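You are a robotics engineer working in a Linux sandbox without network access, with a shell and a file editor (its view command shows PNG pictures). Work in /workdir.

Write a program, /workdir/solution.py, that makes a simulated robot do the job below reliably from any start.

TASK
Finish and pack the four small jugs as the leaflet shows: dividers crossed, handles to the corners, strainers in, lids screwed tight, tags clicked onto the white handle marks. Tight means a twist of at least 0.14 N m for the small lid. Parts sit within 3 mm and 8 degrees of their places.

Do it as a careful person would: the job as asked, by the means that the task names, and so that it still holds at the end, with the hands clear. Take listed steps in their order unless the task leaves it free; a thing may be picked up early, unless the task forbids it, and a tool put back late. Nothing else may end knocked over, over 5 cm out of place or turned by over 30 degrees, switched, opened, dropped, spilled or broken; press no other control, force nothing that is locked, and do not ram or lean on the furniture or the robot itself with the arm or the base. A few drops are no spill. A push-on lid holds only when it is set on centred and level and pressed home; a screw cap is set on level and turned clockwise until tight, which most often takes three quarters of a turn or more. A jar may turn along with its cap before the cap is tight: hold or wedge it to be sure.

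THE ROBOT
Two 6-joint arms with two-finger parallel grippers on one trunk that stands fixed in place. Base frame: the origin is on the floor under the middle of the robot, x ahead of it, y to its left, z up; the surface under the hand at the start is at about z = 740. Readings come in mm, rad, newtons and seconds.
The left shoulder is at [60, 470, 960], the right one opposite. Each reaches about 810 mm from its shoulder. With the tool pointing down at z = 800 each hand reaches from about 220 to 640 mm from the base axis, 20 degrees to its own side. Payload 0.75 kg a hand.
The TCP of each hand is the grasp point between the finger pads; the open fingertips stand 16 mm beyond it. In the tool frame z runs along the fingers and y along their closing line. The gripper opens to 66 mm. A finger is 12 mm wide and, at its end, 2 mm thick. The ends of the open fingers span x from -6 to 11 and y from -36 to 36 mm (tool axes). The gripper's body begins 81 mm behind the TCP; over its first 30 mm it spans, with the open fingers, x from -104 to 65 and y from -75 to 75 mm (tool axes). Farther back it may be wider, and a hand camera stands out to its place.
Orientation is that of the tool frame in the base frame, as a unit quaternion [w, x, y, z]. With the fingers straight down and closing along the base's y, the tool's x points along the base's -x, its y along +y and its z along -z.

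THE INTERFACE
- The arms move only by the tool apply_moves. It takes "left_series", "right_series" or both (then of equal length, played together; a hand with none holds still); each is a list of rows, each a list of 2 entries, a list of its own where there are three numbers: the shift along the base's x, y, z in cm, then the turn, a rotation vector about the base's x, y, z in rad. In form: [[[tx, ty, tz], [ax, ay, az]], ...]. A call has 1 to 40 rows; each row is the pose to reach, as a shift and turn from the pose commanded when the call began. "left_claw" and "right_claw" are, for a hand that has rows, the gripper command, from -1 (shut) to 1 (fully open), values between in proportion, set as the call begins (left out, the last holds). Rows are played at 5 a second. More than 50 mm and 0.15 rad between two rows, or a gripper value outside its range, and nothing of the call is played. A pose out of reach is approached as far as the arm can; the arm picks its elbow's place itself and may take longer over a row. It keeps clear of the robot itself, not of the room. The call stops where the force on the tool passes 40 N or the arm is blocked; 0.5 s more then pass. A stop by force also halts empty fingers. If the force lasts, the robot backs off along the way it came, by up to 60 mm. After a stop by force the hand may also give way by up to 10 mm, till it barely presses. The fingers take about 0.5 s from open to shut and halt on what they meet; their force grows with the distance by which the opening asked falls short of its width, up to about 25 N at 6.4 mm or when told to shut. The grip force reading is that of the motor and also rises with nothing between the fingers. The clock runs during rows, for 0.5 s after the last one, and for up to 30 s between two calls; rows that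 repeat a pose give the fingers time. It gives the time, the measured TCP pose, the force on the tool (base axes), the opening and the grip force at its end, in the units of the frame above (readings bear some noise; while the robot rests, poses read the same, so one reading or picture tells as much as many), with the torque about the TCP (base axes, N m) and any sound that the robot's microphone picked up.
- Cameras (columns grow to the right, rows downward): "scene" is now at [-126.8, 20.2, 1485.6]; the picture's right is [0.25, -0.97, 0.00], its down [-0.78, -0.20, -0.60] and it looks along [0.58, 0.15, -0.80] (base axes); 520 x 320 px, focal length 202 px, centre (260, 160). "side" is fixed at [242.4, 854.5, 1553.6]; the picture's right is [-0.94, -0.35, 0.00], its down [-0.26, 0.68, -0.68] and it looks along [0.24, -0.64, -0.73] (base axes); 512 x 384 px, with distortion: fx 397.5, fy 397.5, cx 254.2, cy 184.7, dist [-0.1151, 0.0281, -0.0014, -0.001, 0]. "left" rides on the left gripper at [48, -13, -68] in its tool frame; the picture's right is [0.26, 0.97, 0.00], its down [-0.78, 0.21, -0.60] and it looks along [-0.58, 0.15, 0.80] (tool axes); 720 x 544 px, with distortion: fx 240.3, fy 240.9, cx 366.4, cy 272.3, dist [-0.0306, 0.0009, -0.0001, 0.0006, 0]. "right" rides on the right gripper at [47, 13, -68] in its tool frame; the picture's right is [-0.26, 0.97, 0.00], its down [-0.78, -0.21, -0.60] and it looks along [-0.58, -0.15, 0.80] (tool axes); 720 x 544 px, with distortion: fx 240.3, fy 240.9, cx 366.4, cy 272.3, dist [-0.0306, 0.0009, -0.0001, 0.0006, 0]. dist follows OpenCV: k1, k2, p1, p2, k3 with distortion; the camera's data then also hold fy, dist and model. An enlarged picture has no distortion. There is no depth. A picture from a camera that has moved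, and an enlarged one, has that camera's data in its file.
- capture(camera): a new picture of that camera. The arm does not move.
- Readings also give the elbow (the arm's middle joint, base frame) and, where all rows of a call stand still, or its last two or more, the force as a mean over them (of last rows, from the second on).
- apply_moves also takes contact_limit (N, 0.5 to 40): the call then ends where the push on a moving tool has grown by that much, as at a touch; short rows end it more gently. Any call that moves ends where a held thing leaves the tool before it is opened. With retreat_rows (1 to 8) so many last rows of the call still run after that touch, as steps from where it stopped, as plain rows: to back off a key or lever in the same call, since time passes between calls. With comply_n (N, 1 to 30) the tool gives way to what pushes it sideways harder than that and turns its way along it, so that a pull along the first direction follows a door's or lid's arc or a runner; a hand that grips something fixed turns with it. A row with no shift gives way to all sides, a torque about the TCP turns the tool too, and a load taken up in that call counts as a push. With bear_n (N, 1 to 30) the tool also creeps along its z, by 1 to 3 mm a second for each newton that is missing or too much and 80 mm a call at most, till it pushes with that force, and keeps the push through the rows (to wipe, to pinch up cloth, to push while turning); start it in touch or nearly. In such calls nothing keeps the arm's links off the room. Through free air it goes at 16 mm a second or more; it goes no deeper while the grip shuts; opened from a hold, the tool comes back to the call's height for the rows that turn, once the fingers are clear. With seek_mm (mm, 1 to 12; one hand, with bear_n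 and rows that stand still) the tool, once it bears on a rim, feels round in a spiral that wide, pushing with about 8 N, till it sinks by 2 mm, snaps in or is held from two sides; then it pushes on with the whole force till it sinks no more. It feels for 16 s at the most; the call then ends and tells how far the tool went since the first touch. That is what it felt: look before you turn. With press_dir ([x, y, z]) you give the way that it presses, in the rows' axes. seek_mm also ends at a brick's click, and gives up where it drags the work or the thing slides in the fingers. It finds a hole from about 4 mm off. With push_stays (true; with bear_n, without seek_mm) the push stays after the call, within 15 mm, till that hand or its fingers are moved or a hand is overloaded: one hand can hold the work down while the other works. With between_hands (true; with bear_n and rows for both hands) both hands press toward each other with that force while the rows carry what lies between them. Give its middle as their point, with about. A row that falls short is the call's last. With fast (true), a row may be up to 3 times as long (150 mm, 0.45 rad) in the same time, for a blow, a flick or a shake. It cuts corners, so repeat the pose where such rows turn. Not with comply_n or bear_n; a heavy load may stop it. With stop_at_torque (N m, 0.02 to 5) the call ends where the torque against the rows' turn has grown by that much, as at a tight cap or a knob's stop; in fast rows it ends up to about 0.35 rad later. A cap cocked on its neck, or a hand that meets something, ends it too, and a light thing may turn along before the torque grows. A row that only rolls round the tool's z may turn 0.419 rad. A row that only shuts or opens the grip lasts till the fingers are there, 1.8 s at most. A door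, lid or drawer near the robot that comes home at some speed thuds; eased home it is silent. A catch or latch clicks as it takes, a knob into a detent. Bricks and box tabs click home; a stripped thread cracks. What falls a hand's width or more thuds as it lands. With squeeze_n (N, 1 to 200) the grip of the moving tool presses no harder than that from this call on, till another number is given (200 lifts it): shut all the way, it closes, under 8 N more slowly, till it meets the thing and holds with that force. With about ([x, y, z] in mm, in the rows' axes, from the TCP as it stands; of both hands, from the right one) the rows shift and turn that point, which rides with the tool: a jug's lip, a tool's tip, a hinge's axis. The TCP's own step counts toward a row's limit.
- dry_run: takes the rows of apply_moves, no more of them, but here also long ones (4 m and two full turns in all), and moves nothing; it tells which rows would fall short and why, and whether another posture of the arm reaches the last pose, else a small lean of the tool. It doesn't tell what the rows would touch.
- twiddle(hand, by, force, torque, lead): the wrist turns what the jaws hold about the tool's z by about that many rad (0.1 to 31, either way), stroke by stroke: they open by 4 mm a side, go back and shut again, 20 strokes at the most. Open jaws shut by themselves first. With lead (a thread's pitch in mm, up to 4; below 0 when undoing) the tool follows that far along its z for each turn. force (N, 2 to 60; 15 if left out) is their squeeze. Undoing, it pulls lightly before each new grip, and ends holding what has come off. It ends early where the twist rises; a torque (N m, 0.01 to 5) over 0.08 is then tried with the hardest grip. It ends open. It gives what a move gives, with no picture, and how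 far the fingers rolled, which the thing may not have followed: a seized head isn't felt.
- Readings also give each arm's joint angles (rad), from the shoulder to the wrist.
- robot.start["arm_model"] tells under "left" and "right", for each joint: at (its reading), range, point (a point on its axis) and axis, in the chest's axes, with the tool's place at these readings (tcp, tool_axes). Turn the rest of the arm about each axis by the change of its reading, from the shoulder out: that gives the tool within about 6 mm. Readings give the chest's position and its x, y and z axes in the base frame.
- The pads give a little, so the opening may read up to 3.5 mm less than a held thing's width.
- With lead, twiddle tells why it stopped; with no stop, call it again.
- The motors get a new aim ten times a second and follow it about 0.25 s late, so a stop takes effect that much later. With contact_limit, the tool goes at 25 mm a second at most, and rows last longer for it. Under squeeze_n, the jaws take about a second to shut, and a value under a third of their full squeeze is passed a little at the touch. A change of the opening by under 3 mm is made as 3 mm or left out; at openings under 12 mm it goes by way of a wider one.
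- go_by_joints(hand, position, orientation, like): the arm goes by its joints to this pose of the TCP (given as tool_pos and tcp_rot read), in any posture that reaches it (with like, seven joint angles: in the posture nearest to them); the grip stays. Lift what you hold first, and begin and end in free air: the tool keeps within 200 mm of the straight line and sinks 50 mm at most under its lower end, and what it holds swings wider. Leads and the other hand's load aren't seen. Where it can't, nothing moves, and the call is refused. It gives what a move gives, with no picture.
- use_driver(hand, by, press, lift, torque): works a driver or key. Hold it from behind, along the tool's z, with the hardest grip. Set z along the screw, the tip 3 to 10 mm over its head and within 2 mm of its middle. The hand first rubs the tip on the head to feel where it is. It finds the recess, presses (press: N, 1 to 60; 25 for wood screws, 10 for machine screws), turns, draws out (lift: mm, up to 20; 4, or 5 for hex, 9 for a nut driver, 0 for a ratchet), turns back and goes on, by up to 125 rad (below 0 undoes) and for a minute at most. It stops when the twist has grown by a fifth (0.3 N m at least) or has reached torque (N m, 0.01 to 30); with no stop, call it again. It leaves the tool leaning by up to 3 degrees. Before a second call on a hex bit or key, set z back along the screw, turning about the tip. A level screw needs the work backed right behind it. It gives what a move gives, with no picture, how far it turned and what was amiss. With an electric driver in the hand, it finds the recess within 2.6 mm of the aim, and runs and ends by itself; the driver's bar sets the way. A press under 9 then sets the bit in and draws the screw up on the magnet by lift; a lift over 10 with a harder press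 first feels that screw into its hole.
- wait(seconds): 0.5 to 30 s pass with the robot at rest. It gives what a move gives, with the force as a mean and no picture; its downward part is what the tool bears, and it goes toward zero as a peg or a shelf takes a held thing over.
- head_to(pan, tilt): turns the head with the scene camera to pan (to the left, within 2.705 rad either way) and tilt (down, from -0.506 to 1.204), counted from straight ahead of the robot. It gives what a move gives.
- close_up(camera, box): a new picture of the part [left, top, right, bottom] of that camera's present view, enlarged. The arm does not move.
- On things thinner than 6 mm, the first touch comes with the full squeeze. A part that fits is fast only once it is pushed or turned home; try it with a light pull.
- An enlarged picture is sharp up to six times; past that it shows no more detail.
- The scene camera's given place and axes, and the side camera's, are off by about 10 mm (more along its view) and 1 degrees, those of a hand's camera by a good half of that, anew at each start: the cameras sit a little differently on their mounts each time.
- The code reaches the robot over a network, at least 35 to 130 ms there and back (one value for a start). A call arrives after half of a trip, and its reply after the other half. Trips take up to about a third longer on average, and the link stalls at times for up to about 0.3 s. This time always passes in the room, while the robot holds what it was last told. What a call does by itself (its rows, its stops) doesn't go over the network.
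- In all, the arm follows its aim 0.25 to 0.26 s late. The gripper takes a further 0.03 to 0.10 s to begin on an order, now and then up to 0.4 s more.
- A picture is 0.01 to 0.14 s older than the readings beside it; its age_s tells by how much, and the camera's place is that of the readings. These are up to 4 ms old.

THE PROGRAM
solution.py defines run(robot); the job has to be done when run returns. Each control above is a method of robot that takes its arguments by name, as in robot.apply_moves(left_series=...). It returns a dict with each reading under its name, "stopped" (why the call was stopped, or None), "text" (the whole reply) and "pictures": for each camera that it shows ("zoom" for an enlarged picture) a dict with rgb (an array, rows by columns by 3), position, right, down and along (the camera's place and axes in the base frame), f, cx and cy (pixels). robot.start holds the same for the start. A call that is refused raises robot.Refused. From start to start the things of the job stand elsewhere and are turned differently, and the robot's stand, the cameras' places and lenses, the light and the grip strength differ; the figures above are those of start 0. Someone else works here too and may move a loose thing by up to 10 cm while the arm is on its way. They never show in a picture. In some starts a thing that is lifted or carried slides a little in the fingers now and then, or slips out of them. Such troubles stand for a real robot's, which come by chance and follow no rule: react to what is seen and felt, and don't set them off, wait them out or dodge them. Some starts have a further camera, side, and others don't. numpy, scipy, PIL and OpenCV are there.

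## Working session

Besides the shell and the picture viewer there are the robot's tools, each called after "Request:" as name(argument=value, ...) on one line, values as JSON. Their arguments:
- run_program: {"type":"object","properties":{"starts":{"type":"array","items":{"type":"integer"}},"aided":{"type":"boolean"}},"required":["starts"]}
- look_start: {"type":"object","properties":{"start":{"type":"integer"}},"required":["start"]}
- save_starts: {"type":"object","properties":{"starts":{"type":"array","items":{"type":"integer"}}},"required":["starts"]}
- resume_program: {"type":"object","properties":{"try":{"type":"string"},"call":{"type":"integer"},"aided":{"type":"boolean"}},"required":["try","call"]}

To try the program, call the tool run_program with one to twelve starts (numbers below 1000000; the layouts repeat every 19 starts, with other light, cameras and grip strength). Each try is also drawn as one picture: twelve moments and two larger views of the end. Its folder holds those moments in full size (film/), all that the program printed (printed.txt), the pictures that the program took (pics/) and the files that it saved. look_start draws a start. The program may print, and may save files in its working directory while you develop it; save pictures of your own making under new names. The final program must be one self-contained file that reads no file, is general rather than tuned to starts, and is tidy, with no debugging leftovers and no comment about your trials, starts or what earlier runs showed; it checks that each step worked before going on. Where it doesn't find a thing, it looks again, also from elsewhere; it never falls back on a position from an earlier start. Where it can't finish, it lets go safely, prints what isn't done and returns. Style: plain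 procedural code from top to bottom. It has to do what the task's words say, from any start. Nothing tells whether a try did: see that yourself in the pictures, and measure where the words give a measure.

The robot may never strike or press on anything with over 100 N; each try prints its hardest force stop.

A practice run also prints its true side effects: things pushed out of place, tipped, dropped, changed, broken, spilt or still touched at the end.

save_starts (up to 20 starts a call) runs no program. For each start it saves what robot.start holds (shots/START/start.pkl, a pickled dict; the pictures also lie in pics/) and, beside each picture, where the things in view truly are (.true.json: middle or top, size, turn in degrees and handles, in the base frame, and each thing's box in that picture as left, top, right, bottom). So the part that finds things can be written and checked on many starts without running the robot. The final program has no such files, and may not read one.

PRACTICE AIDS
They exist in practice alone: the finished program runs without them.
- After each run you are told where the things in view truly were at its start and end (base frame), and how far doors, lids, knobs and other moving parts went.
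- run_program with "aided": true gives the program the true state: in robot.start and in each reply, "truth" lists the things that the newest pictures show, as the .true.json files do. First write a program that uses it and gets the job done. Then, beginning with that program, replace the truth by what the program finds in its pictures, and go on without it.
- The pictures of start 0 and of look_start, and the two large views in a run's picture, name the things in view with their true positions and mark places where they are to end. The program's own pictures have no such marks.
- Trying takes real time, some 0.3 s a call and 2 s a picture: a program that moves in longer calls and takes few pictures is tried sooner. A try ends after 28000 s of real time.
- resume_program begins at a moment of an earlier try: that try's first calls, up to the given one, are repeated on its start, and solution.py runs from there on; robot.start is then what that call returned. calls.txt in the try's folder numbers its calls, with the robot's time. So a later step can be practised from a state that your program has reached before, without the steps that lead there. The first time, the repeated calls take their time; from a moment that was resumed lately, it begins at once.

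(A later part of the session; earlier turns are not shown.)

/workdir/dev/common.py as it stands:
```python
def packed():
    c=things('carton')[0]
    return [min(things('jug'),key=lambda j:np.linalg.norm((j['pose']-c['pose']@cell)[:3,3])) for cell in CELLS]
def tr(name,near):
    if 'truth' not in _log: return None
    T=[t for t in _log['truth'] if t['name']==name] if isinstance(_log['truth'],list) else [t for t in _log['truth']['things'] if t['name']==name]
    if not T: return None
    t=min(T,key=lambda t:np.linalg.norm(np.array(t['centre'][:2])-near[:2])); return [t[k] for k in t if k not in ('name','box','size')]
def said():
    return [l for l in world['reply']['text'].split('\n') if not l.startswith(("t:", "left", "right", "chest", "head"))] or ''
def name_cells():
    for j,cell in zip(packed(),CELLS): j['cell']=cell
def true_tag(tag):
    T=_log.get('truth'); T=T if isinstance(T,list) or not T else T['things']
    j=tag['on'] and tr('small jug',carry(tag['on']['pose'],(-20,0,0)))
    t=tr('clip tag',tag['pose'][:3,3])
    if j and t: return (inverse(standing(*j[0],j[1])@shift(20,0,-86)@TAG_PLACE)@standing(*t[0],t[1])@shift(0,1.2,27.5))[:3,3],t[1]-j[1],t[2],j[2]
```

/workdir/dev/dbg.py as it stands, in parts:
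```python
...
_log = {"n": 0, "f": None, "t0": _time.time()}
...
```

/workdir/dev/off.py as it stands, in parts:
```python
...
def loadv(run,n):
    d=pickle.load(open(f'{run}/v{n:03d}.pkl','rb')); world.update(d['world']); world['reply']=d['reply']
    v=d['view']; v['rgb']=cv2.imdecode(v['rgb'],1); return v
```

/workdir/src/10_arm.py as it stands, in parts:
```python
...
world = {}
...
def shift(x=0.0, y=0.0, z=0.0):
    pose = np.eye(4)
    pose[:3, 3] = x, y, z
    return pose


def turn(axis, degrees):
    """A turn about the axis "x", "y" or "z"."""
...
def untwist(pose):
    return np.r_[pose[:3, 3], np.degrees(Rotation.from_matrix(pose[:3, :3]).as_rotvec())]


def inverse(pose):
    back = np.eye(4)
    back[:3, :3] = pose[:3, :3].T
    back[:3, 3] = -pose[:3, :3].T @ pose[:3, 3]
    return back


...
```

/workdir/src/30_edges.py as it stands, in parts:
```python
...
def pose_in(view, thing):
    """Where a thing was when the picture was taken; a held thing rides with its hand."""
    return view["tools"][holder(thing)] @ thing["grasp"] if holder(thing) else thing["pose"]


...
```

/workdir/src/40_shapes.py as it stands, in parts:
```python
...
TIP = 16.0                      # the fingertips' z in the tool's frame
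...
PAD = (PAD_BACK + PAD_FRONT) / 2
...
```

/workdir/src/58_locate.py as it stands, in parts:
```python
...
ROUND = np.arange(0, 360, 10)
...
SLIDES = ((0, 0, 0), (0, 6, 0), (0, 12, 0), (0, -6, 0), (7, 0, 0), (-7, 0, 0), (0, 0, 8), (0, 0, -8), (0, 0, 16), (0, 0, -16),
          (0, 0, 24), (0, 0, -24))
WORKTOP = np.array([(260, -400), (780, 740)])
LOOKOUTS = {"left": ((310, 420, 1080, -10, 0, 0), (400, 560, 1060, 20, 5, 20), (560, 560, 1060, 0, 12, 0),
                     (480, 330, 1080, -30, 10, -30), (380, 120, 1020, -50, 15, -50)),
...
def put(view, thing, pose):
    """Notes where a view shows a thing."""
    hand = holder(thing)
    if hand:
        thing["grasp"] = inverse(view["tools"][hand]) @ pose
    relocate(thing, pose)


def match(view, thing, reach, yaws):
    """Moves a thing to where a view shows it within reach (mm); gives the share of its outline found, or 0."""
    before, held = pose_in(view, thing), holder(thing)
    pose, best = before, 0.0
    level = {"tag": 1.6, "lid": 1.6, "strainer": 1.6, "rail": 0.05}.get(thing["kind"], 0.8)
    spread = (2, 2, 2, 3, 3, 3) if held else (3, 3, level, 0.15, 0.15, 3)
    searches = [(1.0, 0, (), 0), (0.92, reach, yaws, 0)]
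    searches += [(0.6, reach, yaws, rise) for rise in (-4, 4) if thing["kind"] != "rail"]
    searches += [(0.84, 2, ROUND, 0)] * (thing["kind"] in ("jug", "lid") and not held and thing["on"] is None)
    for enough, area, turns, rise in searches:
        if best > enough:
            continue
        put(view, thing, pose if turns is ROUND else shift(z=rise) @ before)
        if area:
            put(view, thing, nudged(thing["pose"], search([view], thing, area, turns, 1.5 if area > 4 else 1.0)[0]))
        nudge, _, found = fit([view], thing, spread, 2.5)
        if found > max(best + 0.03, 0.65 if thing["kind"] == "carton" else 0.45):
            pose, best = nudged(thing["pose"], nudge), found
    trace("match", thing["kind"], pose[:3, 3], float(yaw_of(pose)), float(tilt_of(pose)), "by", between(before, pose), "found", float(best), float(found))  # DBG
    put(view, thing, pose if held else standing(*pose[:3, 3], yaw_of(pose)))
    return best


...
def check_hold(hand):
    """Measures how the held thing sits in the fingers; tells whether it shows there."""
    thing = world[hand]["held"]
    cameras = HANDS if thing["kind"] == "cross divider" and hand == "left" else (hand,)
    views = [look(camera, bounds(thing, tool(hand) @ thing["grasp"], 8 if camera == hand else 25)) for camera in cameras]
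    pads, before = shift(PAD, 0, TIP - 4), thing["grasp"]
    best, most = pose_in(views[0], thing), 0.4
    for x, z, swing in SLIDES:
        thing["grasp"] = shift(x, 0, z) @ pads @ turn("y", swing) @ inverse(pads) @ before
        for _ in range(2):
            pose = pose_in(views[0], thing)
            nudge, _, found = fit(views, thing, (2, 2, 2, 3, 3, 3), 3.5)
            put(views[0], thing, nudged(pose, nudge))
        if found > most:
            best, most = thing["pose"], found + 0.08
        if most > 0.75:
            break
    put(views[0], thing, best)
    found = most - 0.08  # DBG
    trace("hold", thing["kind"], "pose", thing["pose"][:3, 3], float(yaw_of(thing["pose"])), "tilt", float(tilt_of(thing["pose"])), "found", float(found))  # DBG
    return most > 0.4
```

```bash
cd /workdir && cat src/10_arm.py
```

```text
"""Packs four small jugs into their display carton as the leaflet shows.

Lengths are in mm, poses are 4 x 4 matrices in the base frame, and angles are in
degrees except for joint angles, which are in rad.
"""
import itertools

import cv2
import numpy as np
from scipy.spatial import ConvexHull, cKDTree
from scipy.spatial.transform import Rotation

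TABLE = 740.0
HANDS = ("left", "right")
UP = np.array([0.0, 0.0, 1.0])

# Everything that is known at present: the robot, its last reply, the arms and the things.
world = {}


class Trouble(Exception):
    """A step did not work."""


# ---------------------------------------------------------------- poses

def shift(x=0.0, y=0.0, z=0.0):
    pose = np.eye(4)
    pose[:3, 3] = x, y, z
    return pose


def turn(axis, degrees):
    """A turn about the axis "x", "y" or "z"."""
    i, j = {"x": (1, 2), "y": (2, 0), "z": (0, 1)}[axis]
    c, s = np.cos(np.radians(degrees)), np.sin(np.radians(degrees))
    pose = np.eye(4)
    pose[i, i], pose[i, j], pose[j, i], pose[j, j] = c, -s, s, c
    return pose


def twist(six):
    """The pose of a shift (mm) and a rotation vector (degrees)."""
    pose = shift(*six[:3])
    pose[:3, :3] = cv2.Rodrigues(np.radians(np.asarray(six[3:], float)))[0]
    return pose


def untwist(pose):
    return np.r_[pose[:3, 3], np.degrees(Rotation.from_matrix(pose[:3, :3]).as_rotvec())]


def inverse(pose):
    back = np.eye(4)
    back[:3, :3] = pose[:3, :3].T
    back[:3, 3] = -pose[:3, :3].T @ pose[:3, 3]
    return back


def carry(pose, points):
    return np.asarray(points, float) @ pose[:3, :3].T + pose[:3, 3]


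def nudged(pose, six):
    """The pose shifted and turned about its own origin, along the base's axes."""
    out = pose.copy()
    out[:3, :3] = twist(six)[:3, :3] @ pose[:3, :3]
    out[:3, 3] += six[:3]
    return out


def between(start, end):
    """The nudge that takes one pose to another."""
    angle = Rotation.from_matrix(end[:3, :3] @ start[:3, :3].T).as_rotvec()
    return np.r_[end[:3, 3] - start[:3, 3], np.degrees(angle)]


def standing(x, y, z, yaw):
    return shift(x, y, z) @ turn("z", yaw)


def yaw_of(pose):
    return np.degrees(np.arctan2(pose[1, 0], pose[0, 0]))


def tilt_of(pose):
    return np.degrees(np.arccos(min(1.0, abs(pose[2, 2]))))


def wrapped(degrees, period=360.0):
    return (degrees + period / 2) % period - period / 2


def unit(vectors):
    return vectors / np.sqrt(np.einsum("...i,...i", vectors, vectors) + 1e-18)[..., None]


def pointing(point, yaw, lean=0.0, toward=0.0):
    """A tool pose: fingers down, turned by yaw, then leaning toward a compass heading."""
    return (shift(*point) @ turn("z", toward) @ turn("y", -lean) @ turn("z", yaw - toward)
            @ turn("y", 180))


# ---------------------------------------------------------------- kinematics

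UPPER_ARM = np.array([59.6, 0.0, 300.0])
FOREARM, HAND_LENGTH = 300.0, 199.7
JOINT_SIGNS = {"left": np.array([-1, 1, 1, -1, 1, -1]), "right": np.ones(6)}
CAMERA_SEAT = {"left": (47.55, -12.55, -67.5), "right": (47.55, 12.55, -67.5)}
JOINT_LOW = np.radians([-170, -100, 27, -100, 12, -170])
JOINT_HIGH = np.radians([170, 67, 170, 100, 122, 170])


def chain(hand, joints):
    """A point on each joint's axis, the axes, and the tool's pose."""
    links = (None, None, UPPER_ARM, (0, 0, FOREARM), None, None)
    frame = shift(*world[hand]["shoulder"])
    points, axes = [], []
    for axis, link, angle in zip("zyyzyz", links, np.degrees(joints)):
        if link is not None:
            frame = frame @ shift(*link)
        frame = frame @ turn(axis, angle)
        points.append(frame[:3, 3])
        axes.append(frame[:3, "xyz".index(axis)])
    return np.array(points), np.array(axes), frame @ shift(z=HAND_LENGTH)


def jacobian(hand, joints, point):
    """Shift of a point that rides on the tool, and the tool's turn (rad), for each joint."""
    points, axes, _ = chain(hand, joints)
    return np.r_[np.cross(axes, point - points).T, axes.T]


def joints_for(hand, pose):
    """The joint angles of a tool pose; out of reach, the arm is stretched toward it."""
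    wrist = pose[:3, 3] - HAND_LENGTH * pose[:3, 2] - world[hand]["shoulder"]
    upper, crank = np.linalg.norm(UPPER_ARM), np.arctan2(UPPER_ARM[0], UPPER_ARM[2])
    cosine = (wrist @ wrist - upper ** 2 - FOREARM ** 2) / (2 * upper * FOREARM)
    bend = np.arccos(np.clip(cosine, -1, 1))
    heading = np.arctan2(wrist[1], wrist[0])
    lift = (np.arctan2(np.hypot(*wrist[:2]), wrist[2])
            - np.arctan2(FOREARM * np.sin(bend), upper + FOREARM * np.cos(bend)))
    rest = (turn("z", np.degrees(heading)) @ turn("y", np.degrees(lift + bend))).T @ pose
    return np.array([heading, lift - crank, bend + crank, np.arctan2(rest[1, 2], rest[0, 2]),
                     np.arccos(np.clip(rest[2, 2], -1, 1)), np.arctan2(rest[2, 1], -rest[2, 0])])


def leeway(hand, pose):
    """How far (degrees) the tightest joint is from its limit; below zero, out of reach."""
    joints = joints_for(hand, pose)
    return np.degrees(min((joints - JOINT_LOW).min(), (JOINT_HIGH - joints).min()))


def bearing(hand, point):
    away = np.asarray(point[:2]) - world[hand]["shoulder"][:2]
    return np.degrees(np.arctan2(away[1], away[0]))


def read_pose(hand):
    reply = world["reply"]
    pose = shift(*reply[hand + "_tool_pos"])
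    pose[:3, :3] = Rotation.from_quat(np.roll(reply[hand + "_tcp_rot"], -1)).as_matrix()
    return pose


def read_joints(hand):
    """The joint readings, blended with the finer reading of the tool's place."""
    joints = np.array(world["reply"][hand + "_joint angles"])[[0, 1, 3, 4, 5, 6]] * JOINT_SIGNS[hand]
    pose = chain(hand, joints)[2]
    miss = between(pose, read_pose(hand))
    weight = np.array([4, 4, 4, 800, 800, 800])
    slope = jacobian(hand, joints, pose[:3, 3]) * weight[:, None]
    pull = slope.T @ (np.r_[miss[:3], np.radians(miss[3:])] * weight)
    return joints + np.linalg.solve(slope.T @ slope + 1e6 * np.eye(6), pull)


def joints_now(hand):
    return read_joints(hand) + world[hand]["zero"]


def tool(hand):
    """Where the tool truly is."""
    return chain(hand, joints_now(hand))[2]


def gap(hand):
    return world["reply"][hand + "_finger_gap"]


def force(hand):
    return np.array(world["reply"][hand + "_ft_force"])


def set_up(robot):
    world.clear()
    world.update(robot=robot, reply=robot.start, things=[], snapped=False)
    for hand in HANDS:
        shoulder = np.add(robot.start["arm_model"][hand]["point"][1], robot.start["chest position"])
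        arm = world[hand] = {"shoulder": np.round(shoulder), "zero": np.zeros(6), "bias": np.zeros(6),
                             "way": np.zeros(6), "held": None, "aim": read_pose(hand)}
        camera = given_pose(robot.start["pictures"][hand])
        arm["mount"] = inverse(tool(hand)) @ camera
        arm["mount"][:3, 3] = CAMERA_SEAT[hand]
        arm["given mount"], arm["lens"] = arm["mount"], lens_of(robot.start["pictures"][hand])
        arm["given offset"] = shift(*(carry(tool(hand), CAMERA_SEAT[hand]) - camera[:3, 3]))


# ---------------------------------------------------------------- motion

def friction(hand, joints):
    """The middle and half width (rad) of the band in which each joint rests off its command."""
    points, axes, pose = chain(hand, joints)
    out = np.cross(axes[1], UP)
    masses = 0.83 * points[2] + 0.57 * points[3] + 0.6 * carry(pose, (-15, 0, -90))
    load = 9.81e-3 * (masses - 2.0 * points[1]) @ out
    middle = np.radians([0, 0.18 * load, 0.3, 0, 0.1, 0]) + world[hand]["bias"]
    return middle, np.radians([0.09, 0.05 + 0.11 * abs(load), 0.35, 0.1, 0.1, 0.05])


def command(hand, joints, way):
    """The commanded pose that brings the joints to these angles; way: where in its band each one is."""
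    middle, half = friction(hand, joints)
    return chain(hand, joints - world[hand]["zero"] - middle + half * way)[2]


def learn(hand, moved):
    """Sets the friction bands to what the readings show; moved: each joint's last move."""
    arm = world[hand]
    middle, half = friction(hand, joints_now(hand))
    lag = read_joints(hand) - joints_for(hand, arm["aim"])
    arm["way"] = np.where(np.abs(moved) > np.radians(0.12), np.sign(moved), np.clip((middle - lag) / half, -1, 1))
    arm["bias"] += lag - middle + half * arm["way"]


def play(hand, aims, **options):
    """Sends commanded poses to the robot as rows; gives the reason if the arm did not get there."""
    arm = world[hand]
    rows = []
    for aim in aims:
        step = between(arm["aim"], aim)
        rows.append([list(step[:3] / 10), list(np.radians(step[3:]))])
    if "claw" in options:
        options[hand + "_claw"] = options.pop("claw")
    world["reply"] = world["robot"].apply_moves(**{hand + "_series": rows}, **options)
    arm["aim"] = aims[-1]
    world["snapped"] = world["snapped"] or "snap" in world["reply"]["text"]
    if arm["held"]:
        relocate(arm["held"], tool(hand) @ arm["held"]["grasp"])
    trace("play", hand, len(rows), options)  # DBG
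    stopped, lag = world["reply"]["stopped"], between(arm["aim"], read_pose(hand))
    if not stopped and (np.linalg.norm(lag[:3]) > 45 or np.linalg.norm(lag[3:]) > 10):
        stopped = "it fell short"
    if stopped:
        arm["aim"] = read_pose(hand)
        arm["way"], arm["bias"] = np.zeros(6), np.zeros(6)
    return stopped


def drive(hand, aims, **options):
    """Plays commanded poses in calls of allowed rows; gives the reason if it was stopped."""
    last, rows = world[hand]["aim"], []
    for aim in aims:
        step = between(last, aim)
        count = int(max(np.linalg.norm(step[:3]) / 48, np.linalg.norm(step[3:]) / 8.3)) + 1
        rows += [nudged(last, step * k / count) for k in range(1, count + 1)]
        last = aim
    for _ in range(len(rows)):
        far = [np.linalg.norm(between(world[hand]["aim"], row)[3:]) > 160 for row in rows[:40]]
        count = far.index(True) if any(far) else len(far)
        stopped = play(hand, rows[:count], **options)
        rows = rows[count:]
        if stopped or not rows:
            return stopped


def follow(hand, poses, **options):
    """Takes the tool through free air along poses, with commands that make up for weight and friction."""
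    last, way, aims = joints_now(hand), world[hand]["way"], []
    run = np.zeros(6)
    for pose in poses:
        joints = joints_for(hand, pose)
        if joints[2] < np.radians(18):
            raise Trouble("a place is out of the %s hand's reach" % hand)
        run = np.where((joints - last) * run >= 0, run, 0) + joints - last
        way = np.clip(way + (joints - last) / np.radians(0.25), -1, 1)
        aims.append(command(hand, joints, way))
        last = joints
    stopped = drive(hand, aims + aims[-1:], **options)
    if stopped:
        raise Trouble("the %s arm was stopped: %s" % (hand, stopped))
    learn(hand, run * (np.abs(run) > np.radians(0.7)))


def line(start, end, step=25.0):
    """Tool poses along the straight way between two poses."""
    way = between(start, end)
    count = int(max(np.linalg.norm(way[:3]) / step, np.linalg.norm(way[3:]) / min(7, step / 2))) + 1
    return [nudged(start, way * k / count) for k in range(1, count + 1)]


def arc(hand, start, end):
    """Tool poses between two poses: the wrist goes straight, and the tool turns about the vertical."""
    joints = np.degrees(joints_for(hand, end) - joints_for(hand, start))
    whole = end[:3, :3] @ start[:3, :3].T
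    yaw = np.degrees(np.arctan2(whole[1, 0] - whole[0, 1], whole[0, 0] + whole[1, 1]))
    yaw = joints[0] - joints[5] + wrapped(yaw - joints[0] + joints[5])
    lean = between(start, turn("z", -yaw) @ end)[3:]
    first, last = (carry(pose, (0, 0, -HAND_LENGTH)) for pose in (start, end))
    count = int(max(np.linalg.norm(last - first) / 30, (abs(yaw) + np.linalg.norm(lean)) / 7)) + 1
    poses = []
    for share in np.linspace(0, 1, count + 1)[1:]:
        pose = turn("z", share * yaw) @ nudged(start, np.r_[0, 0, 0, share * lean])
        pose[:3, 3] = first + share * (last - first) + HAND_LENGTH * pose[:3, 2]
        poses.append(pose)
    return poses


def go(hand, pose, step=25.0, **options):
    follow(hand, line(tool(hand), pose, step), **options)


def servo(hand, pose, point=(0, 0, 0), level=5.0):
    """One fine step toward a pose.

    The wrist stands in for small reversals of the shoulder and elbow, if the level is then off by no more than so many mm.
    """
    arm, joints = world[hand], joints_now(hand)
    change = exact = joints_for(hand, pose) - joints
    if np.abs(change).max() > np.radians(40) or np.linalg.norm((pose - tool(hand))[:3, 3]) > 80:
        raise Trouble("the %s hand is not where it has to be" % hand)
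    slope = jacobian(hand, joints, carry(pose, point)) * np.array([1, 1, 0.25, 50, 50, 50])[:, None]
    free, wanted = np.ones(6, bool), slope @ change
    for _ in range(2):
        free &= ~((change * arm["way"] < 0) & (np.abs(change) < np.radians([0, 0.7, 0.9, 0, 0, 0])))
        change = np.zeros(6)
        change[free] = np.linalg.lstsq(slope[:, free], wanted, rcond=None)[0]
    if abs(slope[2] @ (change - exact)) > 0.25 * level:
        change = exact
    change *= np.abs(change) > np.radians(0.02)
    way = np.where(change * arm["way"] < 0.4 * np.abs(change), 0.4 * np.sign(change), arm["way"])
    aim = command(hand, joints + change, way)
    stopped = drive(hand, line(arm["aim"], aim, 8) + [aim])
    if stopped:
        raise Trouble("the %s arm was stopped: %s" % (hand, stopped))
    if np.linalg.norm(force(hand)) > 32:
        arm["way"], arm["bias"] = np.zeros(6), np.zeros(6)
        drive(hand, [command(hand, joints_now(hand), arm["way"])])
        raise Trouble("the %s hand presses on something" % hand)
    went = joints_now(hand) - joints
    learn(hand, went * (went * change >= 0))
    miss = between(tool(hand) @ shift(*point), pose @ shift(*point))  # DBG
    trace("servo", "miss", miss, "asked", np.degrees(change), "got", np.degrees(joints_now(hand) - joints), "way", arm["way"])  # DBG


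def settle(hand, pose, within=0.7, point=(0, 0, 0), tries=8, level=4.0):
    """Corrects the arm till a point of the tool is within so many mm, sideways and in level, of where the pose has it."""
    for _ in range(tries):
        now = tool(hand) @ shift(*point)
        miss = between(now, pose @ shift(*point))
        if np.hypot(*miss[:2]) < within and abs(miss[2]) < level and np.linalg.norm(miss[3:]) < 1.5:
            return True
        if force(hand)[2] > 12:
            break
        share = 0.7 if np.hypot(*miss[:2]) < 2.5 else 0.9
        servo(hand, nudged(now, share * miss) @ shift(*-np.array(point)), point, 0.9 * level)
    return False


def grip(hand, opening, **options):
    """Sets the fingers to an opening (mm) while the arm holds still."""
    play(hand, [world[hand]["aim"]] * 4, claw=np.clip(opening / 33 - 1, -1, 1), **options)
    return gap(hand)
```

```bash
cd /workdir && cat src/40_shapes.py mk.py; cat dev/v2cp.py dev/off.py
```

```text
# ---------------------------------------------------------------- shapes

TIP = 16.0                      # the fingertips' z in the tool's frame
PAD_BACK, PAD_FRONT = -1.55, 8.4
PAD = (PAD_BACK + PAD_FRONT) / 2


def finger_section(depth):
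    """The corners of the left finger at a depth behind its tip, with the fingers shut."""
    return [(x, y, TIP - depth) for x in (PAD_BACK - 0.356 * depth, PAD_FRONT + 0.2 * depth)
            for y in (0.1 * depth, 1.9 + 0.443 * depth)]


FINGER_CORNERS = (finger_section(0) + finger_section(62),
                  finger_section(34) + finger_section(62) + [(x, y, z) for x, z in ((26, -32), (26, -48), (20, -81), (-22, -81))
                                                             for y in (7, 32)])
FINGER = {side: [hull(np.array(corners) * (1, side, 1)) for corners in FINGER_CORNERS] for side in (1, -1)}
HAND_BODY = (((-35, -75, -111), (35, 75, -81)), ((-104, -25, -135), (-35, 25, -85)), ((30, -28, -90), (68, 28, -56)),
             ((-45, -45, -230), (45, 45, -111)))
BODY = [box(*corners) for corners in HAND_BODY]


def hand_solids(pose, opening, whole):
    return [(FINGER[side], pose @ shift(y=side * opening / 2)) for side in (1, -1)] + [(BODY, pose)] * whole


def finger_outline(opening):
    rows = []
    for side in (1, -1):
        near, far, farther = ((np.array(finger_section(depth)) + (0, opening / 2, 0)) * (1, side, 1) for depth in (0, 28, 50))
        rows += [segment(near[3], far[3], (0.3, side, 0.3), "dark", 2), segment(near[0], farther[0], (-1, -side, 0), "dark", 3),
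                 segment(near[0], near[2], (0, -side, 1), "dark", 1.5)]
    return np.concatenate(rows)


def facing(eye, half, step):
    """Angles round a turned shape on the side toward the eye."""
    return np.degrees(np.arctan2(eye[1], eye[0])) + np.arange(-half, half + 1, step)


# Each thing has its origin in the middle of its foot; a tag and the rail have it in the middle of their top.
OUTER, INNER, WALL_TOP, FLOOR = 125.5, 121.5, 100.0, 4.0
CARD_LENGTH, CARD_HEIGHT, CARD_HALF, FLAP = 120.0, 90.0, 1.5, 28.0
RIM, NECK, SEAT, MARK, CELL = 172.3, 157.5, 105.2, (-52.0, 0.0, 169.6), 53.8
JUG_BODY = ((0, 41), (7, 43.4), (30, 44), (50, 43.9), (70, 43.3), (90, 42), (110, 38.9), (132, 31.3))
SPOUT = ((26.5, 13.9), (35, 7.9), (43.6, 0))
CAP_LOW, CAP_TOP, STRAINER_TOP, CLIP = 13.4, 26.0, 54.0, 2.5
LEVER = [(3.9, 5.7, 29.5), (-32, 7.1, 31), (-41, 5.8, 31), (-43.9, 3, 31)]
LEVER += [(x, -y, z) for x, y, z in LEVER[::-1]]
CLIP_HALF = 3.75                # a clip's edges are rounded, so it looks a little smaller than it is
CLIP_PROFILE = np.array([(10.25, 0), (10.25, -15.1), (8.45, -15.1), (8.45, -CLIP), (-8.45, -CLIP), (-8.45, -20.3),
                         (-10.25, -20.3), (-10.25, 0)])


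def carton_outline(eye):
    rows = [polygon(rectangle((-OUTER, OUTER), (-OUTER, OUTER), WALL_TOP), "card top", 7),
            polygon(rectangle((-INNER, INNER), (-INNER, INNER), WALL_TOP), "bright", 7, -1)]
    for out in radial((0, 90, 180, 270)):
        if eye @ out > OUTER + 30:
            along = OUTER * np.cross(UP, out)
            rows.append(segment(OUTER * out - along, OUTER * out + along, -UP, "card", 14))
    return np.concatenate(rows)


def divider_outline(flap, eye):
    """flap: the side (1 or -1) to which the flap at +x is folded; 1 has its slot above, -1 below."""
    rows = []
    for end in (1, -1):
        x, inner, y = end * CARD_LENGTH, end * (CARD_LENGTH - 2 * CARD_HALF), end * flap
        for side in (1, -1):
            rows.append(segment((6 * end, side * CARD_HALF, CARD_HEIGHT), (inner, side * CARD_HALF, CARD_HEIGHT),
                                (0, side, 0), "card top", 5))
            if side * eye[1] > 20:
                rows.append(segment((6 * end, side * CARD_HALF, 0), (inner, side * CARD_HALF, 0), -UP, "any", 8))
        if flap > 0:
            rows.append(segment((5.5 * end, -1, CARD_HEIGHT), (5.5 * end, 1, CARD_HEIGHT), (-end, 0, 0), "card top", 0.4))
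        else:
            near = np.copysign(CARD_HALF, eye[1])
            rows.append(segment((2 * end, near, 8), (2 * end, near, 44), (-end, 0, 0), "bright", 4))
        corners = ((x, -y * CARD_HALF), (x, y * FLAP), (inner, y * FLAP), (inner, y * CARD_HALF))
        for a, b, out in zip(corners, corners[1:], ((end, 0, 0), (0, y, 0), (-end, 0, 0))):
            rows.append(segment((*a, CARD_HEIGHT), (*b, CARD_HEIGHT), out, "card top", 2.5))
        for corner, first, second in zip(corners, ((0, -y), (end, 0), (0, y)), ((end, 0), (0, y), (-end, 0))):
            shows = np.array([first, second]) @ (eye[:2] - corner) > 0
            if shows[0] != shows[1]:
                rows.append(segment((*corner, 3), (*corner, CARD_HEIGHT - 3), (*np.add(first, second), 0), "any", 6))
    return np.concatenate(rows)


def divider_solids(flap):
    return [box((-CARD_LENGTH, -CARD_HALF, 0), (CARD_LENGTH, CARD_HALF, CARD_HEIGHT))] + [
        box((end * (CARD_LENGTH - 2 * CARD_HALF), 0, 0), (end * CARD_LENGTH, end * flap * FLAP, CARD_HEIGHT))
        for end in (1, -1)]


def jug_outline(eye):
    angles, near = np.arange(0, 360, 8.0), facing(eye, 64, 8)
    rows = [circle(29.3, RIM, angles[(angles > 30) & (angles < 330) & (abs(angles - 180) > 16)], "grey top"),
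            circle(22.8, RIM, angles[5:-4], "bright", (-1, 0)), circle(15.3, NECK, angles[::2], "dark"),
            flanks(((141, 29.5), (169, 29.5)), eye, "grey", 5), flanks(JUG_BODY[1:], eye, "pink", 6),
            circle(30.4, 132.4, near, "pink", (0, 1)), circle(43.4, 7, near, "pink", (0, -1)),
            polygon(rectangle((-56.5, -47.4), (-6.35, 6.35), MARK[2]), "bright", 3)]
    for side in (1, -1):
        rows += [segment((a[0], a[1] * side, RIM), (b[0], b[1] * side, RIM), (0.6, 0.8 * side, 0), "grey top", 2)
                 for a, b in zip(SPOUT, SPOUT[1:])]
        rows.append(segment((-32, 7 * side, 167), (-64, 7 * side, 167), (0, side, 0), "grey top", 3))
        if abs(eye[1]) < 0.3 * abs(eye[0] + 79):
            rows.append(segment((-79, 7 * side, 65), (-79, 7 * side, 145), (0, side, 0), "grey", 8))
    return np.concatenate(rows)


def lid_outline(eye):
    angles = np.arange(0, 360, 8.0)
    rows = [circle(29.5, CAP_TOP, angles[abs(angles - 180) > 20], "bright"), polygon(LEVER, "grey", 2.5),
            flanks(((CAP_LOW + 1, 29.5), (CAP_TOP - 2, 29.5)), eye, "red", 3), flanks(((1, 22.2), (12, 22.2)), eye, "grey", 3)]
    if eye[2] < np.hypot(*eye[:2]):
        rows.append(circle(29.5, CAP_LOW, facing(eye, 64, 8), "red", (0, -1)))
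    return np.concatenate(rows)


def strainer_outline(eye):
    angles = np.arange(0, 360, 10.0)
    return np.concatenate([circle(21.2, STRAINER_TOP, angles, "any"), circle(12.7, STRAINER_TOP, angles[::2], "any"),
                           flanks(((4, 13.8), (46, 13.8)), eye, "grey", 3)])


def tag_outline(eye):
    """The edges that stand against what lies behind the tag; from afar, the disc counts only if its face shows."""
    rows, ends, near = [], np.roll(CLIP_PROFILE, -1, 0), np.linalg.norm(eye) < 125
    normals, kind = unit((ends - CLIP_PROFILE)[:, ::-1] * (-1, 1)), "clip" if near else "yellow"
    shown = ((eye[1:] - CLIP_PROFILE) * normals).sum(1) > 0
    for k, (a, b) in enumerate(zip(CLIP_PROFILE, ends)):
        for x in (CLIP_HALF, -CLIP_HALF):
            if (eye[0] / x > 1) != shown[k]:
                rows.append(segment((x, *a), (x, *b), (x / CLIP_HALF, *normals[k]), kind, 1.2))
        if shown[k] != shown[k - 1] and a[1] != -CLIP:
            rows.append(segment((-CLIP_HALF, *a), (CLIP_HALF, *a), (0, *(normals[k] + normals[k - 1])), kind, 1.2))
    if near or eye[1] < -30:
        out = radial(np.arange(110, 431, 10))[:, (0, 2, 1)]
        for y, side in ((-10.4, -1), (-8.5, 1)):
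            rim = edge(18 * out + (0, y, -37.1), np.cross(out, (0, 1, 0)), out + (0, side, 0), "any")
            rows.append(rim[(((eye - rim[:, :3]) * out).sum(1) > 0) != (side * (eye[1] - y) > 0)])
    return np.concatenate(rows)


def rail_outline(eye):
    return np.concatenate([polygon(rectangle((-123, 123), (-7, 7), 0), "grey top", 5)])


OUTLINES = {"carton": carton_outline, "divider": lambda eye: divider_outline(1, eye),
            "cross divider": lambda eye: divider_outline(-1, eye), "jug": jug_outline, "lid": lid_outline,
            "strainer": strainer_outline, "tag": tag_outline, "rail": rail_outline}
SOLIDS = {"carton": [hull(carry(turn("z", angle), list(itertools.product((INNER, OUTER), (-OUTER, OUTER), (0, WALL_TOP)))))
                     for angle in (0, 90, 180, 270)],
          "divider": divider_solids(1), "cross divider": divider_solids(-1),
          "jug": [turned(*JUG_BODY[1::2], (0, 42)), turned((132, 29.5), (156, 29.5)), box((-84, -7, 58), (-74.5, 7, 152)),
                  hull([(x, y, z) for x, z in ((-28, 169), (-65, 169), (-79, 162), (-84, 150), (-28, 152)) for y in (7, -7)]),
                  hull([(44, 0, RIM), (26, 13, RIM), (26, -13, RIM), (28, 0, 152)])]
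                 + [turned((156, 26), (156, 29.3), (RIM, 26), (RIM, 29.3), angles=(a, a + 20, a + 40)) for a in range(0, 360, 40)],
          "lid": [turned((0, 22.2), (CAP_LOW, 22.2)), turned((CAP_LOW, 29.5), (CAP_TOP, 29.5)), box((-43.9, -6, 27), (3.9, 6, 30.5))],
          "strainer": [turned((0, 12), (3, 13.8), (52, 13.8)), turned((52.3, 21.2), (STRAINER_TOP, 21.2))],
          "tag": [box((-3.9, -10.5, -CLIP), (3.9, 10.5, 0)), box((-3.9, -10.5, -20.3), (3.9, -8.45, 0)),
                  box((-3.9, 8.45, -15.1), (3.9, 10.5, 0)),
                  hull([(18 * x, y, 18 * z - 37.1) for x, z, _ in radial(range(0, 360, 30)) for y in (-10.4, -8.5)])],
          "rail": [box((-123, -7, -9), (123, 7, -3))] + [box((110 * end, -9, -66), (128 * end, 9, -9)) for end in (1, -1)]}
# The height of each kind's top face above its origin, and of its origin above the table at the start.
TOPS = {"carton": (WALL_TOP, 0), "divider": (CARD_HEIGHT, 0), "cross divider": (CARD_HEIGHT, 0), "jug": (RIM, 0),
        "lid": (CAP_TOP, 0), "strainer": (STRAINER_TOP, 0), "tag": (0, 68.0), "rail": (0, 68.0 - CLIP)}
#!/usr/bin/env python
"""mk.py main.py [checkpoint.pkl] : dev build;  mk.py final : final build"""
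import sys,glob,base64,pickle,re
src=''.join(open(f).read() for f in sorted(glob.glob('src/*.py')))
if sys.argv[1]=='final':
    out=''.join(l for l in src.splitlines(True) if not l.rstrip().endswith('# DBG'))
else:
    out=src+open('dev/dbg.py').read()+open('dev/common.py').read()
    extra=[a for a in sys.argv[2:] if '=' in a]; sys.argv=[a for a in sys.argv if '=' not in a]
    if len(sys.argv)>2:
        b=open(sys.argv[2],'rb').read(); out+='_RESUME=%r\n'%base64.b64encode(b).decode(); print('resume at call',pickle.loads(b)['call'])
    out+=open(sys.argv[1]).read()+''.join(e+'\n' for e in extra)
compile(out,'solution.py','exec'); open('solution.py','w').write(out); print(len(out.splitlines()),'lines')
"""v2cp.py RUN view : checkpoint from a saved view -> /tmp/cp.pkl"""
import pickle,sys,glob
run,n=sys.argv[1],int(sys.argv[2])
d=pickle.load(open('runs/%s/v%03d.pkl'%(run,n),'rb'))
calls=[int(l.split()[0]) for l in open('runs/%s/calls.txt'%run) if 'close_up' in l or 'capture' in l]
last=max(int(f[-7:-4]) for f in glob.glob('runs/%s/v[0-9]*.pkl'%run))
call=calls[len(calls)-1-(last-n)]
pickle.dump({'world':d['world'],'call':call,'n':n,'reply':d['reply']},open('/tmp/cp.pkl','wb')); print(call)
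# offline access to the sources
import glob,pickle,sys,os
os.environ.setdefault('OMP_NUM_THREADS','1'); os.environ.setdefault('OPENBLAS_NUM_THREADS','1')
exec(compile(''.join(open(f).read() for f in sorted(glob.glob('/workdir/src/*.py')))+open('/workdir/dev/dbg.py').read(),'all','exec'))
_log['off']='print'
np.set_printoptions(suppress=True,linewidth=200,precision=2)
class FakeRobot: pass
def fake(start):
    r=FakeRobot(); r.start=pickle.load(open(f'/workdir/shots/{start%19}/start.pkl','rb')); set_up(r)
def old(f):
    p=pickle.load(open(f,'rb')); world['reply']=p['state']
    cam=min(HANDS,key=lambda h:np.linalg.norm(p['position']-p['state'][h+'_tool_pos']))
    return view_of(cam,p)
def loadv(run,n):
    d=pickle.load(open(f'{run}/v{n:03d}.pkl','rb')); world.update(d['world']); world['reply']=d['reply']
    v=d['view']; v['rgb']=cv2.imdecode(v['rgb'],1); return v
```

```bash
cd /workdir && cp -r src /tmp/src_bak_061 && python - <<'E'
import re
p='src/58_locate.py'; s=open(p).read()
s=s.replace('''          (0, 0, 24), (0, 0, -24))
''','''          (0, 0, 24), (0, 0, -24))
SWINGS = (10, -10, 20, -20, 30, -30, 40, -40, 50, -50, 60, -60)     # of a divider that is held by one end
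''')
s=s.replace('''def match(view, thing, reach, yaws):''','''def slid(grasp, x, z, swing):
    pads = shift(PAD, 0, TIP - 4)
    return shift(x, 0, z) @ pads @ turn("y", swing) @ inverse(pads) @ grasp


def match(view, thing, reach, yaws):''')
s=s.replace('''    searches = [(1.0, 0, (), 0), (0.92, reach, yaws, 0)]
    searches += [(0.6, reach, yaws, rise) for rise in (-4, 4) if thing["kind"] != "rail"]
    searches += [(0.84, 2, ROUND, 0)] * (thing["kind"] in ("jug", "lid") and not held and thing["on"] is None)
    for enough, area, turns, rise in searches:
        if best > enough:
            continue
        put(view, thing, pose if turns is ROUND else shift(z=rise) @ before)
''','''    searches = [(1.0, 0, (), before), (0.92, reach, yaws, before)]
    searches += [(0.6, reach, yaws, shift(z=rise) @ before) for rise in (-4, 4) if thing["kind"] != "rail"]
    if held:
        searches += [(0.8, reach, (0,), view["tools"][held] @ slid(thing["grasp"], 0, 0, swing)) for swing in SWINGS]
    elif thing["kind"] in ("jug", "lid") and thing["on"] is None:
        searches.append((0.84, 2, ROUND, None))
    for enough, area, turns, start in searches:
        if best > enough:
            continue
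        put(view, thing, pose if start is None else start)
''')
s=s.replace('''    pads, before = shift(PAD, 0, TIP - 4), thing["grasp"]
    best, most = pose_in(views[0], thing), 0.4
    for x, z, swing in SLIDES:
        thing["grasp"] = shift(x, 0, z) @ pads @ turn("y", swing) @ inverse(pads) @ before
''','''    before, best, most = thing["grasp"], pose_in(views[0], thing), 0.4
    for slide in SLIDES:
        thing["grasp"] = slid(before, *slide)
''')
open(p,'w').write(s)
E
cat dev/t_hv.py; cat dev/dbg.py | head -70
```

```text
exec(open('/workdir/dev/off.py').read()); exec(open('/workdir/dev/shape.py').read())
_log['off']=True
ims=[]
for a in sys.argv[1:]:
    run,n=a.split(':'); v=loadv('runs/'+run,int(n)); h=v['camera']; tag=world[h]['held'] or min(things('tag'),key=lambda t:np.linalg.norm((t['pose']-v['pose'])[:3,3]))
    for _ in range(2):
        P=pose_in(v,tag); nud,_,f=fit([v],tag,(2,2,2,3,3,3),3.5); put(v,tag,nudged(P,nud))
    P=pose_in(v,tag); r=moved(P,drawn(v,tag,P)); px=project(v,r[:,:3]); px=px[0] if isinstance(px,tuple) else px
    c=project(v,carry(P,[(0,0,-6)])); c=(c[0] if isinstance(c,tuple) else c)[0]; R=v['focus'][0]*17/np.linalg.norm((P-v['pose'])[:3,3])
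    S=440/(2*R); M=np.array([[S,0,220-S*c[0]],[0,S,220-S*c[1]]]); im=cv2.warpAffine(v['rgb'],M,(440,440),flags=cv2.INTER_CUBIC)
    im=np.clip(im*1.6,0,255).astype(np.uint8)
    for p in px: cv2.circle(im,(int(round((S*p[0]+M[0,2])*8)),int(round((S*p[1]+M[1,2])*8))),8,(0,255,0),-1,cv2.LINE_AA,3)
    cv2.putText(im,'%s %.2f'%(a[4:],f),(5,20),0,.55,(255,255,0),1); ims.append(im)
tile(ims,3,sc=1)


import pickle as _pickle, time as _time
_log = {"n": 0, "f": None, "t0": _time.time()}
def _fmt(a):
    if isinstance(a, np.ndarray): return np.array2string(a, precision=2, suppress_small=True, max_line_width=250).replace("\n", "")
    if isinstance(a, float): return "%.2f" % a
    return str(a)
def trace(*a):
    if _log.get("off"):
        if _log["off"] == "print": print(*map(_fmt, a))
        return
    if _log["f"] is None: _log["f"] = open("log.txt", "w")
    r = world["reply"]
    if a[0] == "play":
        h = a[1]; _log["calls"] = _log.get("calls", 0) + 1
        extra = [l for l in r["text"].split("\n") if not l.startswith(("t:", "left", "right", "chest", "head", "stops so far"))]
        a = a + ("at", tool(h)[:3, 3], "lag", between(world[h]["aim"], read_pose(h)), "F", r[h + "_ft_force"], "M", r[h + "_moment"], "gap", gap(h), r[h + "_gripper_force"], extra or "")
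    _log["f"].write("%.1f " % r.get("t", -1) + " ".join(map(_fmt, a)) + "\n"); _log["f"].flush()
def keep(view):
    if _log.get("off"): return
    _log["n"] += 1; view["n"] = _log["n"]
    st = {k: world[k] for k in world if k not in ("robot", "reply", "cov")}
    _pickle.dump({"view": dict(view, rgb=cv2.imencode(".png", view["rgb"])[1]), "world": st, "reply": {k: v for k, v in world["reply"].items() if k not in ("pictures", "arm_model")}}, open("v%03d.pkl" % _log["n"], "wb"))
    trace("view", _log["n"], view["camera"])
import faulthandler as _fh
_LIMIT = 6000
def _watch():
    if _log.get("off"): return
    if _time.time() - _log["t0"] > _LIMIT: raise SystemExit("watchdog: total time")
    _fh.dump_traceback_later(600, exit=True)
class _Counted:
    """counts calls, keeps truth"""
    def __init__(s, robot): s._r = robot; s.start = robot.start; s.Refused = robot.Refused
    def __getattr__(s, name):
        f = getattr(s._r, name)
        def call(**kw):
            _watch(); r = f(**kw); _log["call"] = _log.get("call", 0) + 1
            if r.get("truth"): _log["truth"] = r["truth"]
            _log["last"] = r
            return r
        return call
def checkpoint(name):
    if _log.get("off"): return
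    st = {k: world[k] for k in world if k not in ("robot", "reply", "cov")}
    _pickle.dump({"world": st, "call": _log.get("call", 0), "n": _log["n"], "reply": {k: v for k, v in world["reply"].items() if k not in ("pictures", "arm_model")}}, open("cp_%s.pkl" % name, "wb"))
    trace("checkpoint", name, "call", _log.get("call", 0))
def begin(robot):
    """dev entry: set up afresh or from an embedded checkpoint"""
    _watch(); robot = _Counted(robot)
    if _RESUME is None:
        set_up(robot); return None
    import base64
    d = _pickle.loads(base64.b64decode(_RESUME)); world.clear(); world.update(d["world"]); world.update(robot=robot, reply=d["reply"])
    _log["call"] = d["call"]; _log["n"] = d["n"]
    return d
_RESUME = None
_TILT,_FAR=0,False
def true_push(tag):
    if not _FAR: return
    T=world["reply"].get("truth") or []; T=T if isinstance(T,list) else T["things"]
    near=lambda name,p: min([x for x in T if x["name"]==name] or [None],key=lambda x:x and np.linalg.norm(np.array(x["centre"])-p))
    t=near("clip tag",tag["pose"][:3,3]); j=near("small jug",tag["pose"][:3,3]); l=near("small lid",tag["pose"][:3,3])
    if t and j: trace("TRUEP","tag",t["centre"],t["tilt"],"jug",j["centre"],j["yaw"],j["tilt"],"lid",l and l["centre"])
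```

```bash
cd /workdir && cat > dev/t_swing.py <<'E'
exec(open('/workdir/dev/off.py').read())
import re,time
_log['off']=True
for run in sys.argv[1:]:
    L=open(run+'/log.txt').read().split('\n'); out=[]
    last=None
    for l in L:
        m=re.match(r'\S+ view (\d+) (\w+)',l)
        if m: last=(int(m[1]),m[2])
        if ' match ' in l and 'divider' in l and last and last[1]=='left' and last[0]<90:
            v=loadv(run,last[0]); th=world['right']['held']
            if not th: continue
            g=th['grasp']; t0=time.time()
            s=match(v,th,8.0,(-1.5,-0.7,0,0.7,1.5)); d=untwist(th['grasp']@inverse(g))
            out.append('%d:%.2f(%s) sw%.0f %.0fs'%(last[0],s,l.split()[-2],d[4],time.time()-t0))
    print(run[5:],' | '.join(out),flush=True)
E
time python dev/t_swing.py runs/061_start* runs/059_start* 2>&1 | cut -c1-260
```

```text
061_start41 21:0.95(0.95) sw-1 0s | 22:0.95(0.95) sw0 0s | 33:0.87(0.87) sw-0 0s | 34:0.81(0.81) sw0 0s
061_start42 30:0.93(0.93) sw-0 0s | 31:0.96(0.96) sw0 0s | 42:0.82(0.82) sw1 0s | 43:0.85(0.80) sw-9 0s
061_start44 21:0.95(0.95) sw-0 0s | 22:0.93(0.93) sw-0 0s | 33:0.87(0.87) sw1 0s | 34:0.89(0.89) sw0 0s
061_start48 24:0.93(0.93) sw1 0s | 25:0.93(0.93) sw0 0s | 36:0.83(0.83) sw1 0s | 37:0.86(0.86) sw0 0s
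061_start49 21:0.93(0.93) sw2 0s | 22:0.92(0.92) sw0 0s | 33:0.90(0.90) sw-1 0s | 34:0.88(0.88) sw-0 0s
061_start50 24:0.65(0.00) sw-20 1s | 26:0.65(0.50) sw-9 1s | 27:0.91(0.00) sw-14 0s | 29:0.91(0.55) sw-14 0s | 30:0.84(0.00) sw-14 0s
061_start51 21:0.92(0.92) sw1 0s | 22:0.97(0.97) sw-0 0s | 33:0.92(0.92) sw1 0s | 34:0.85(0.85) sw-0 0s
061_start53 21:0.87(0.87) sw0 0s | 22:0.86(0.86) sw-0 0s | 33:0.90(0.90) sw-1 0s | 34:0.87(0.87) sw-0 0s
059_start29 30:0.94(0.94) sw1 0s | 31:0.97(0.97) sw0 0s | 42:0.84(0.84) sw0 0s | 43:0.83(0.83) sw0 0s
059_start39 24:0.94(0.94) sw1 0s | 25:0.94(0.94) sw-0 0s | 36:0.81(0.81) sw0 0s | 37:0.99(0.78) sw9 0s
059_start43 21:0.91(0.91) sw-1 0s | 22:0.87(0.87) sw0 0s | 33:0.89(0.89) sw2 0s | 34:0.90(0.90) sw-0 0s
059_start45 21:0.94(0.94) sw0 0s | 22:0.95(0.95) sw0 0s | 38:0.83(0.83) sw-0 0s | 39:0.89(0.89) sw-0 0s
059_start47 24:0.96(0.96) sw-0 0s | 25:0.95(0.95) sw-0 0s | 36:0.88(0.88) sw-0 0s | 37:0.87(0.87) sw-0 0s
059_start52 24:0.93(0.93) sw-0 0s | 25:0.92(0.92) sw-0 0s | 36:0.87(0.87) sw-1 0s | 37:0.88(0.88) sw0 0s
059_start54 24:0.95(0.95) sw0 0s | 25:0.94(0.94) sw-0 0s | 36:0.97(0.79) sw8 0s | 37:0.80(0.80) sw-0 0s
059_start55 21:0.90(0.90) sw0 0s | 22:0.95(0.95) sw1 0s | 38:0.86(0.86) sw0 0s | 39:0.88(0.88) sw-0 0s
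real	0m15.434s
user	0m14.649s
sys	0m0.605s
```

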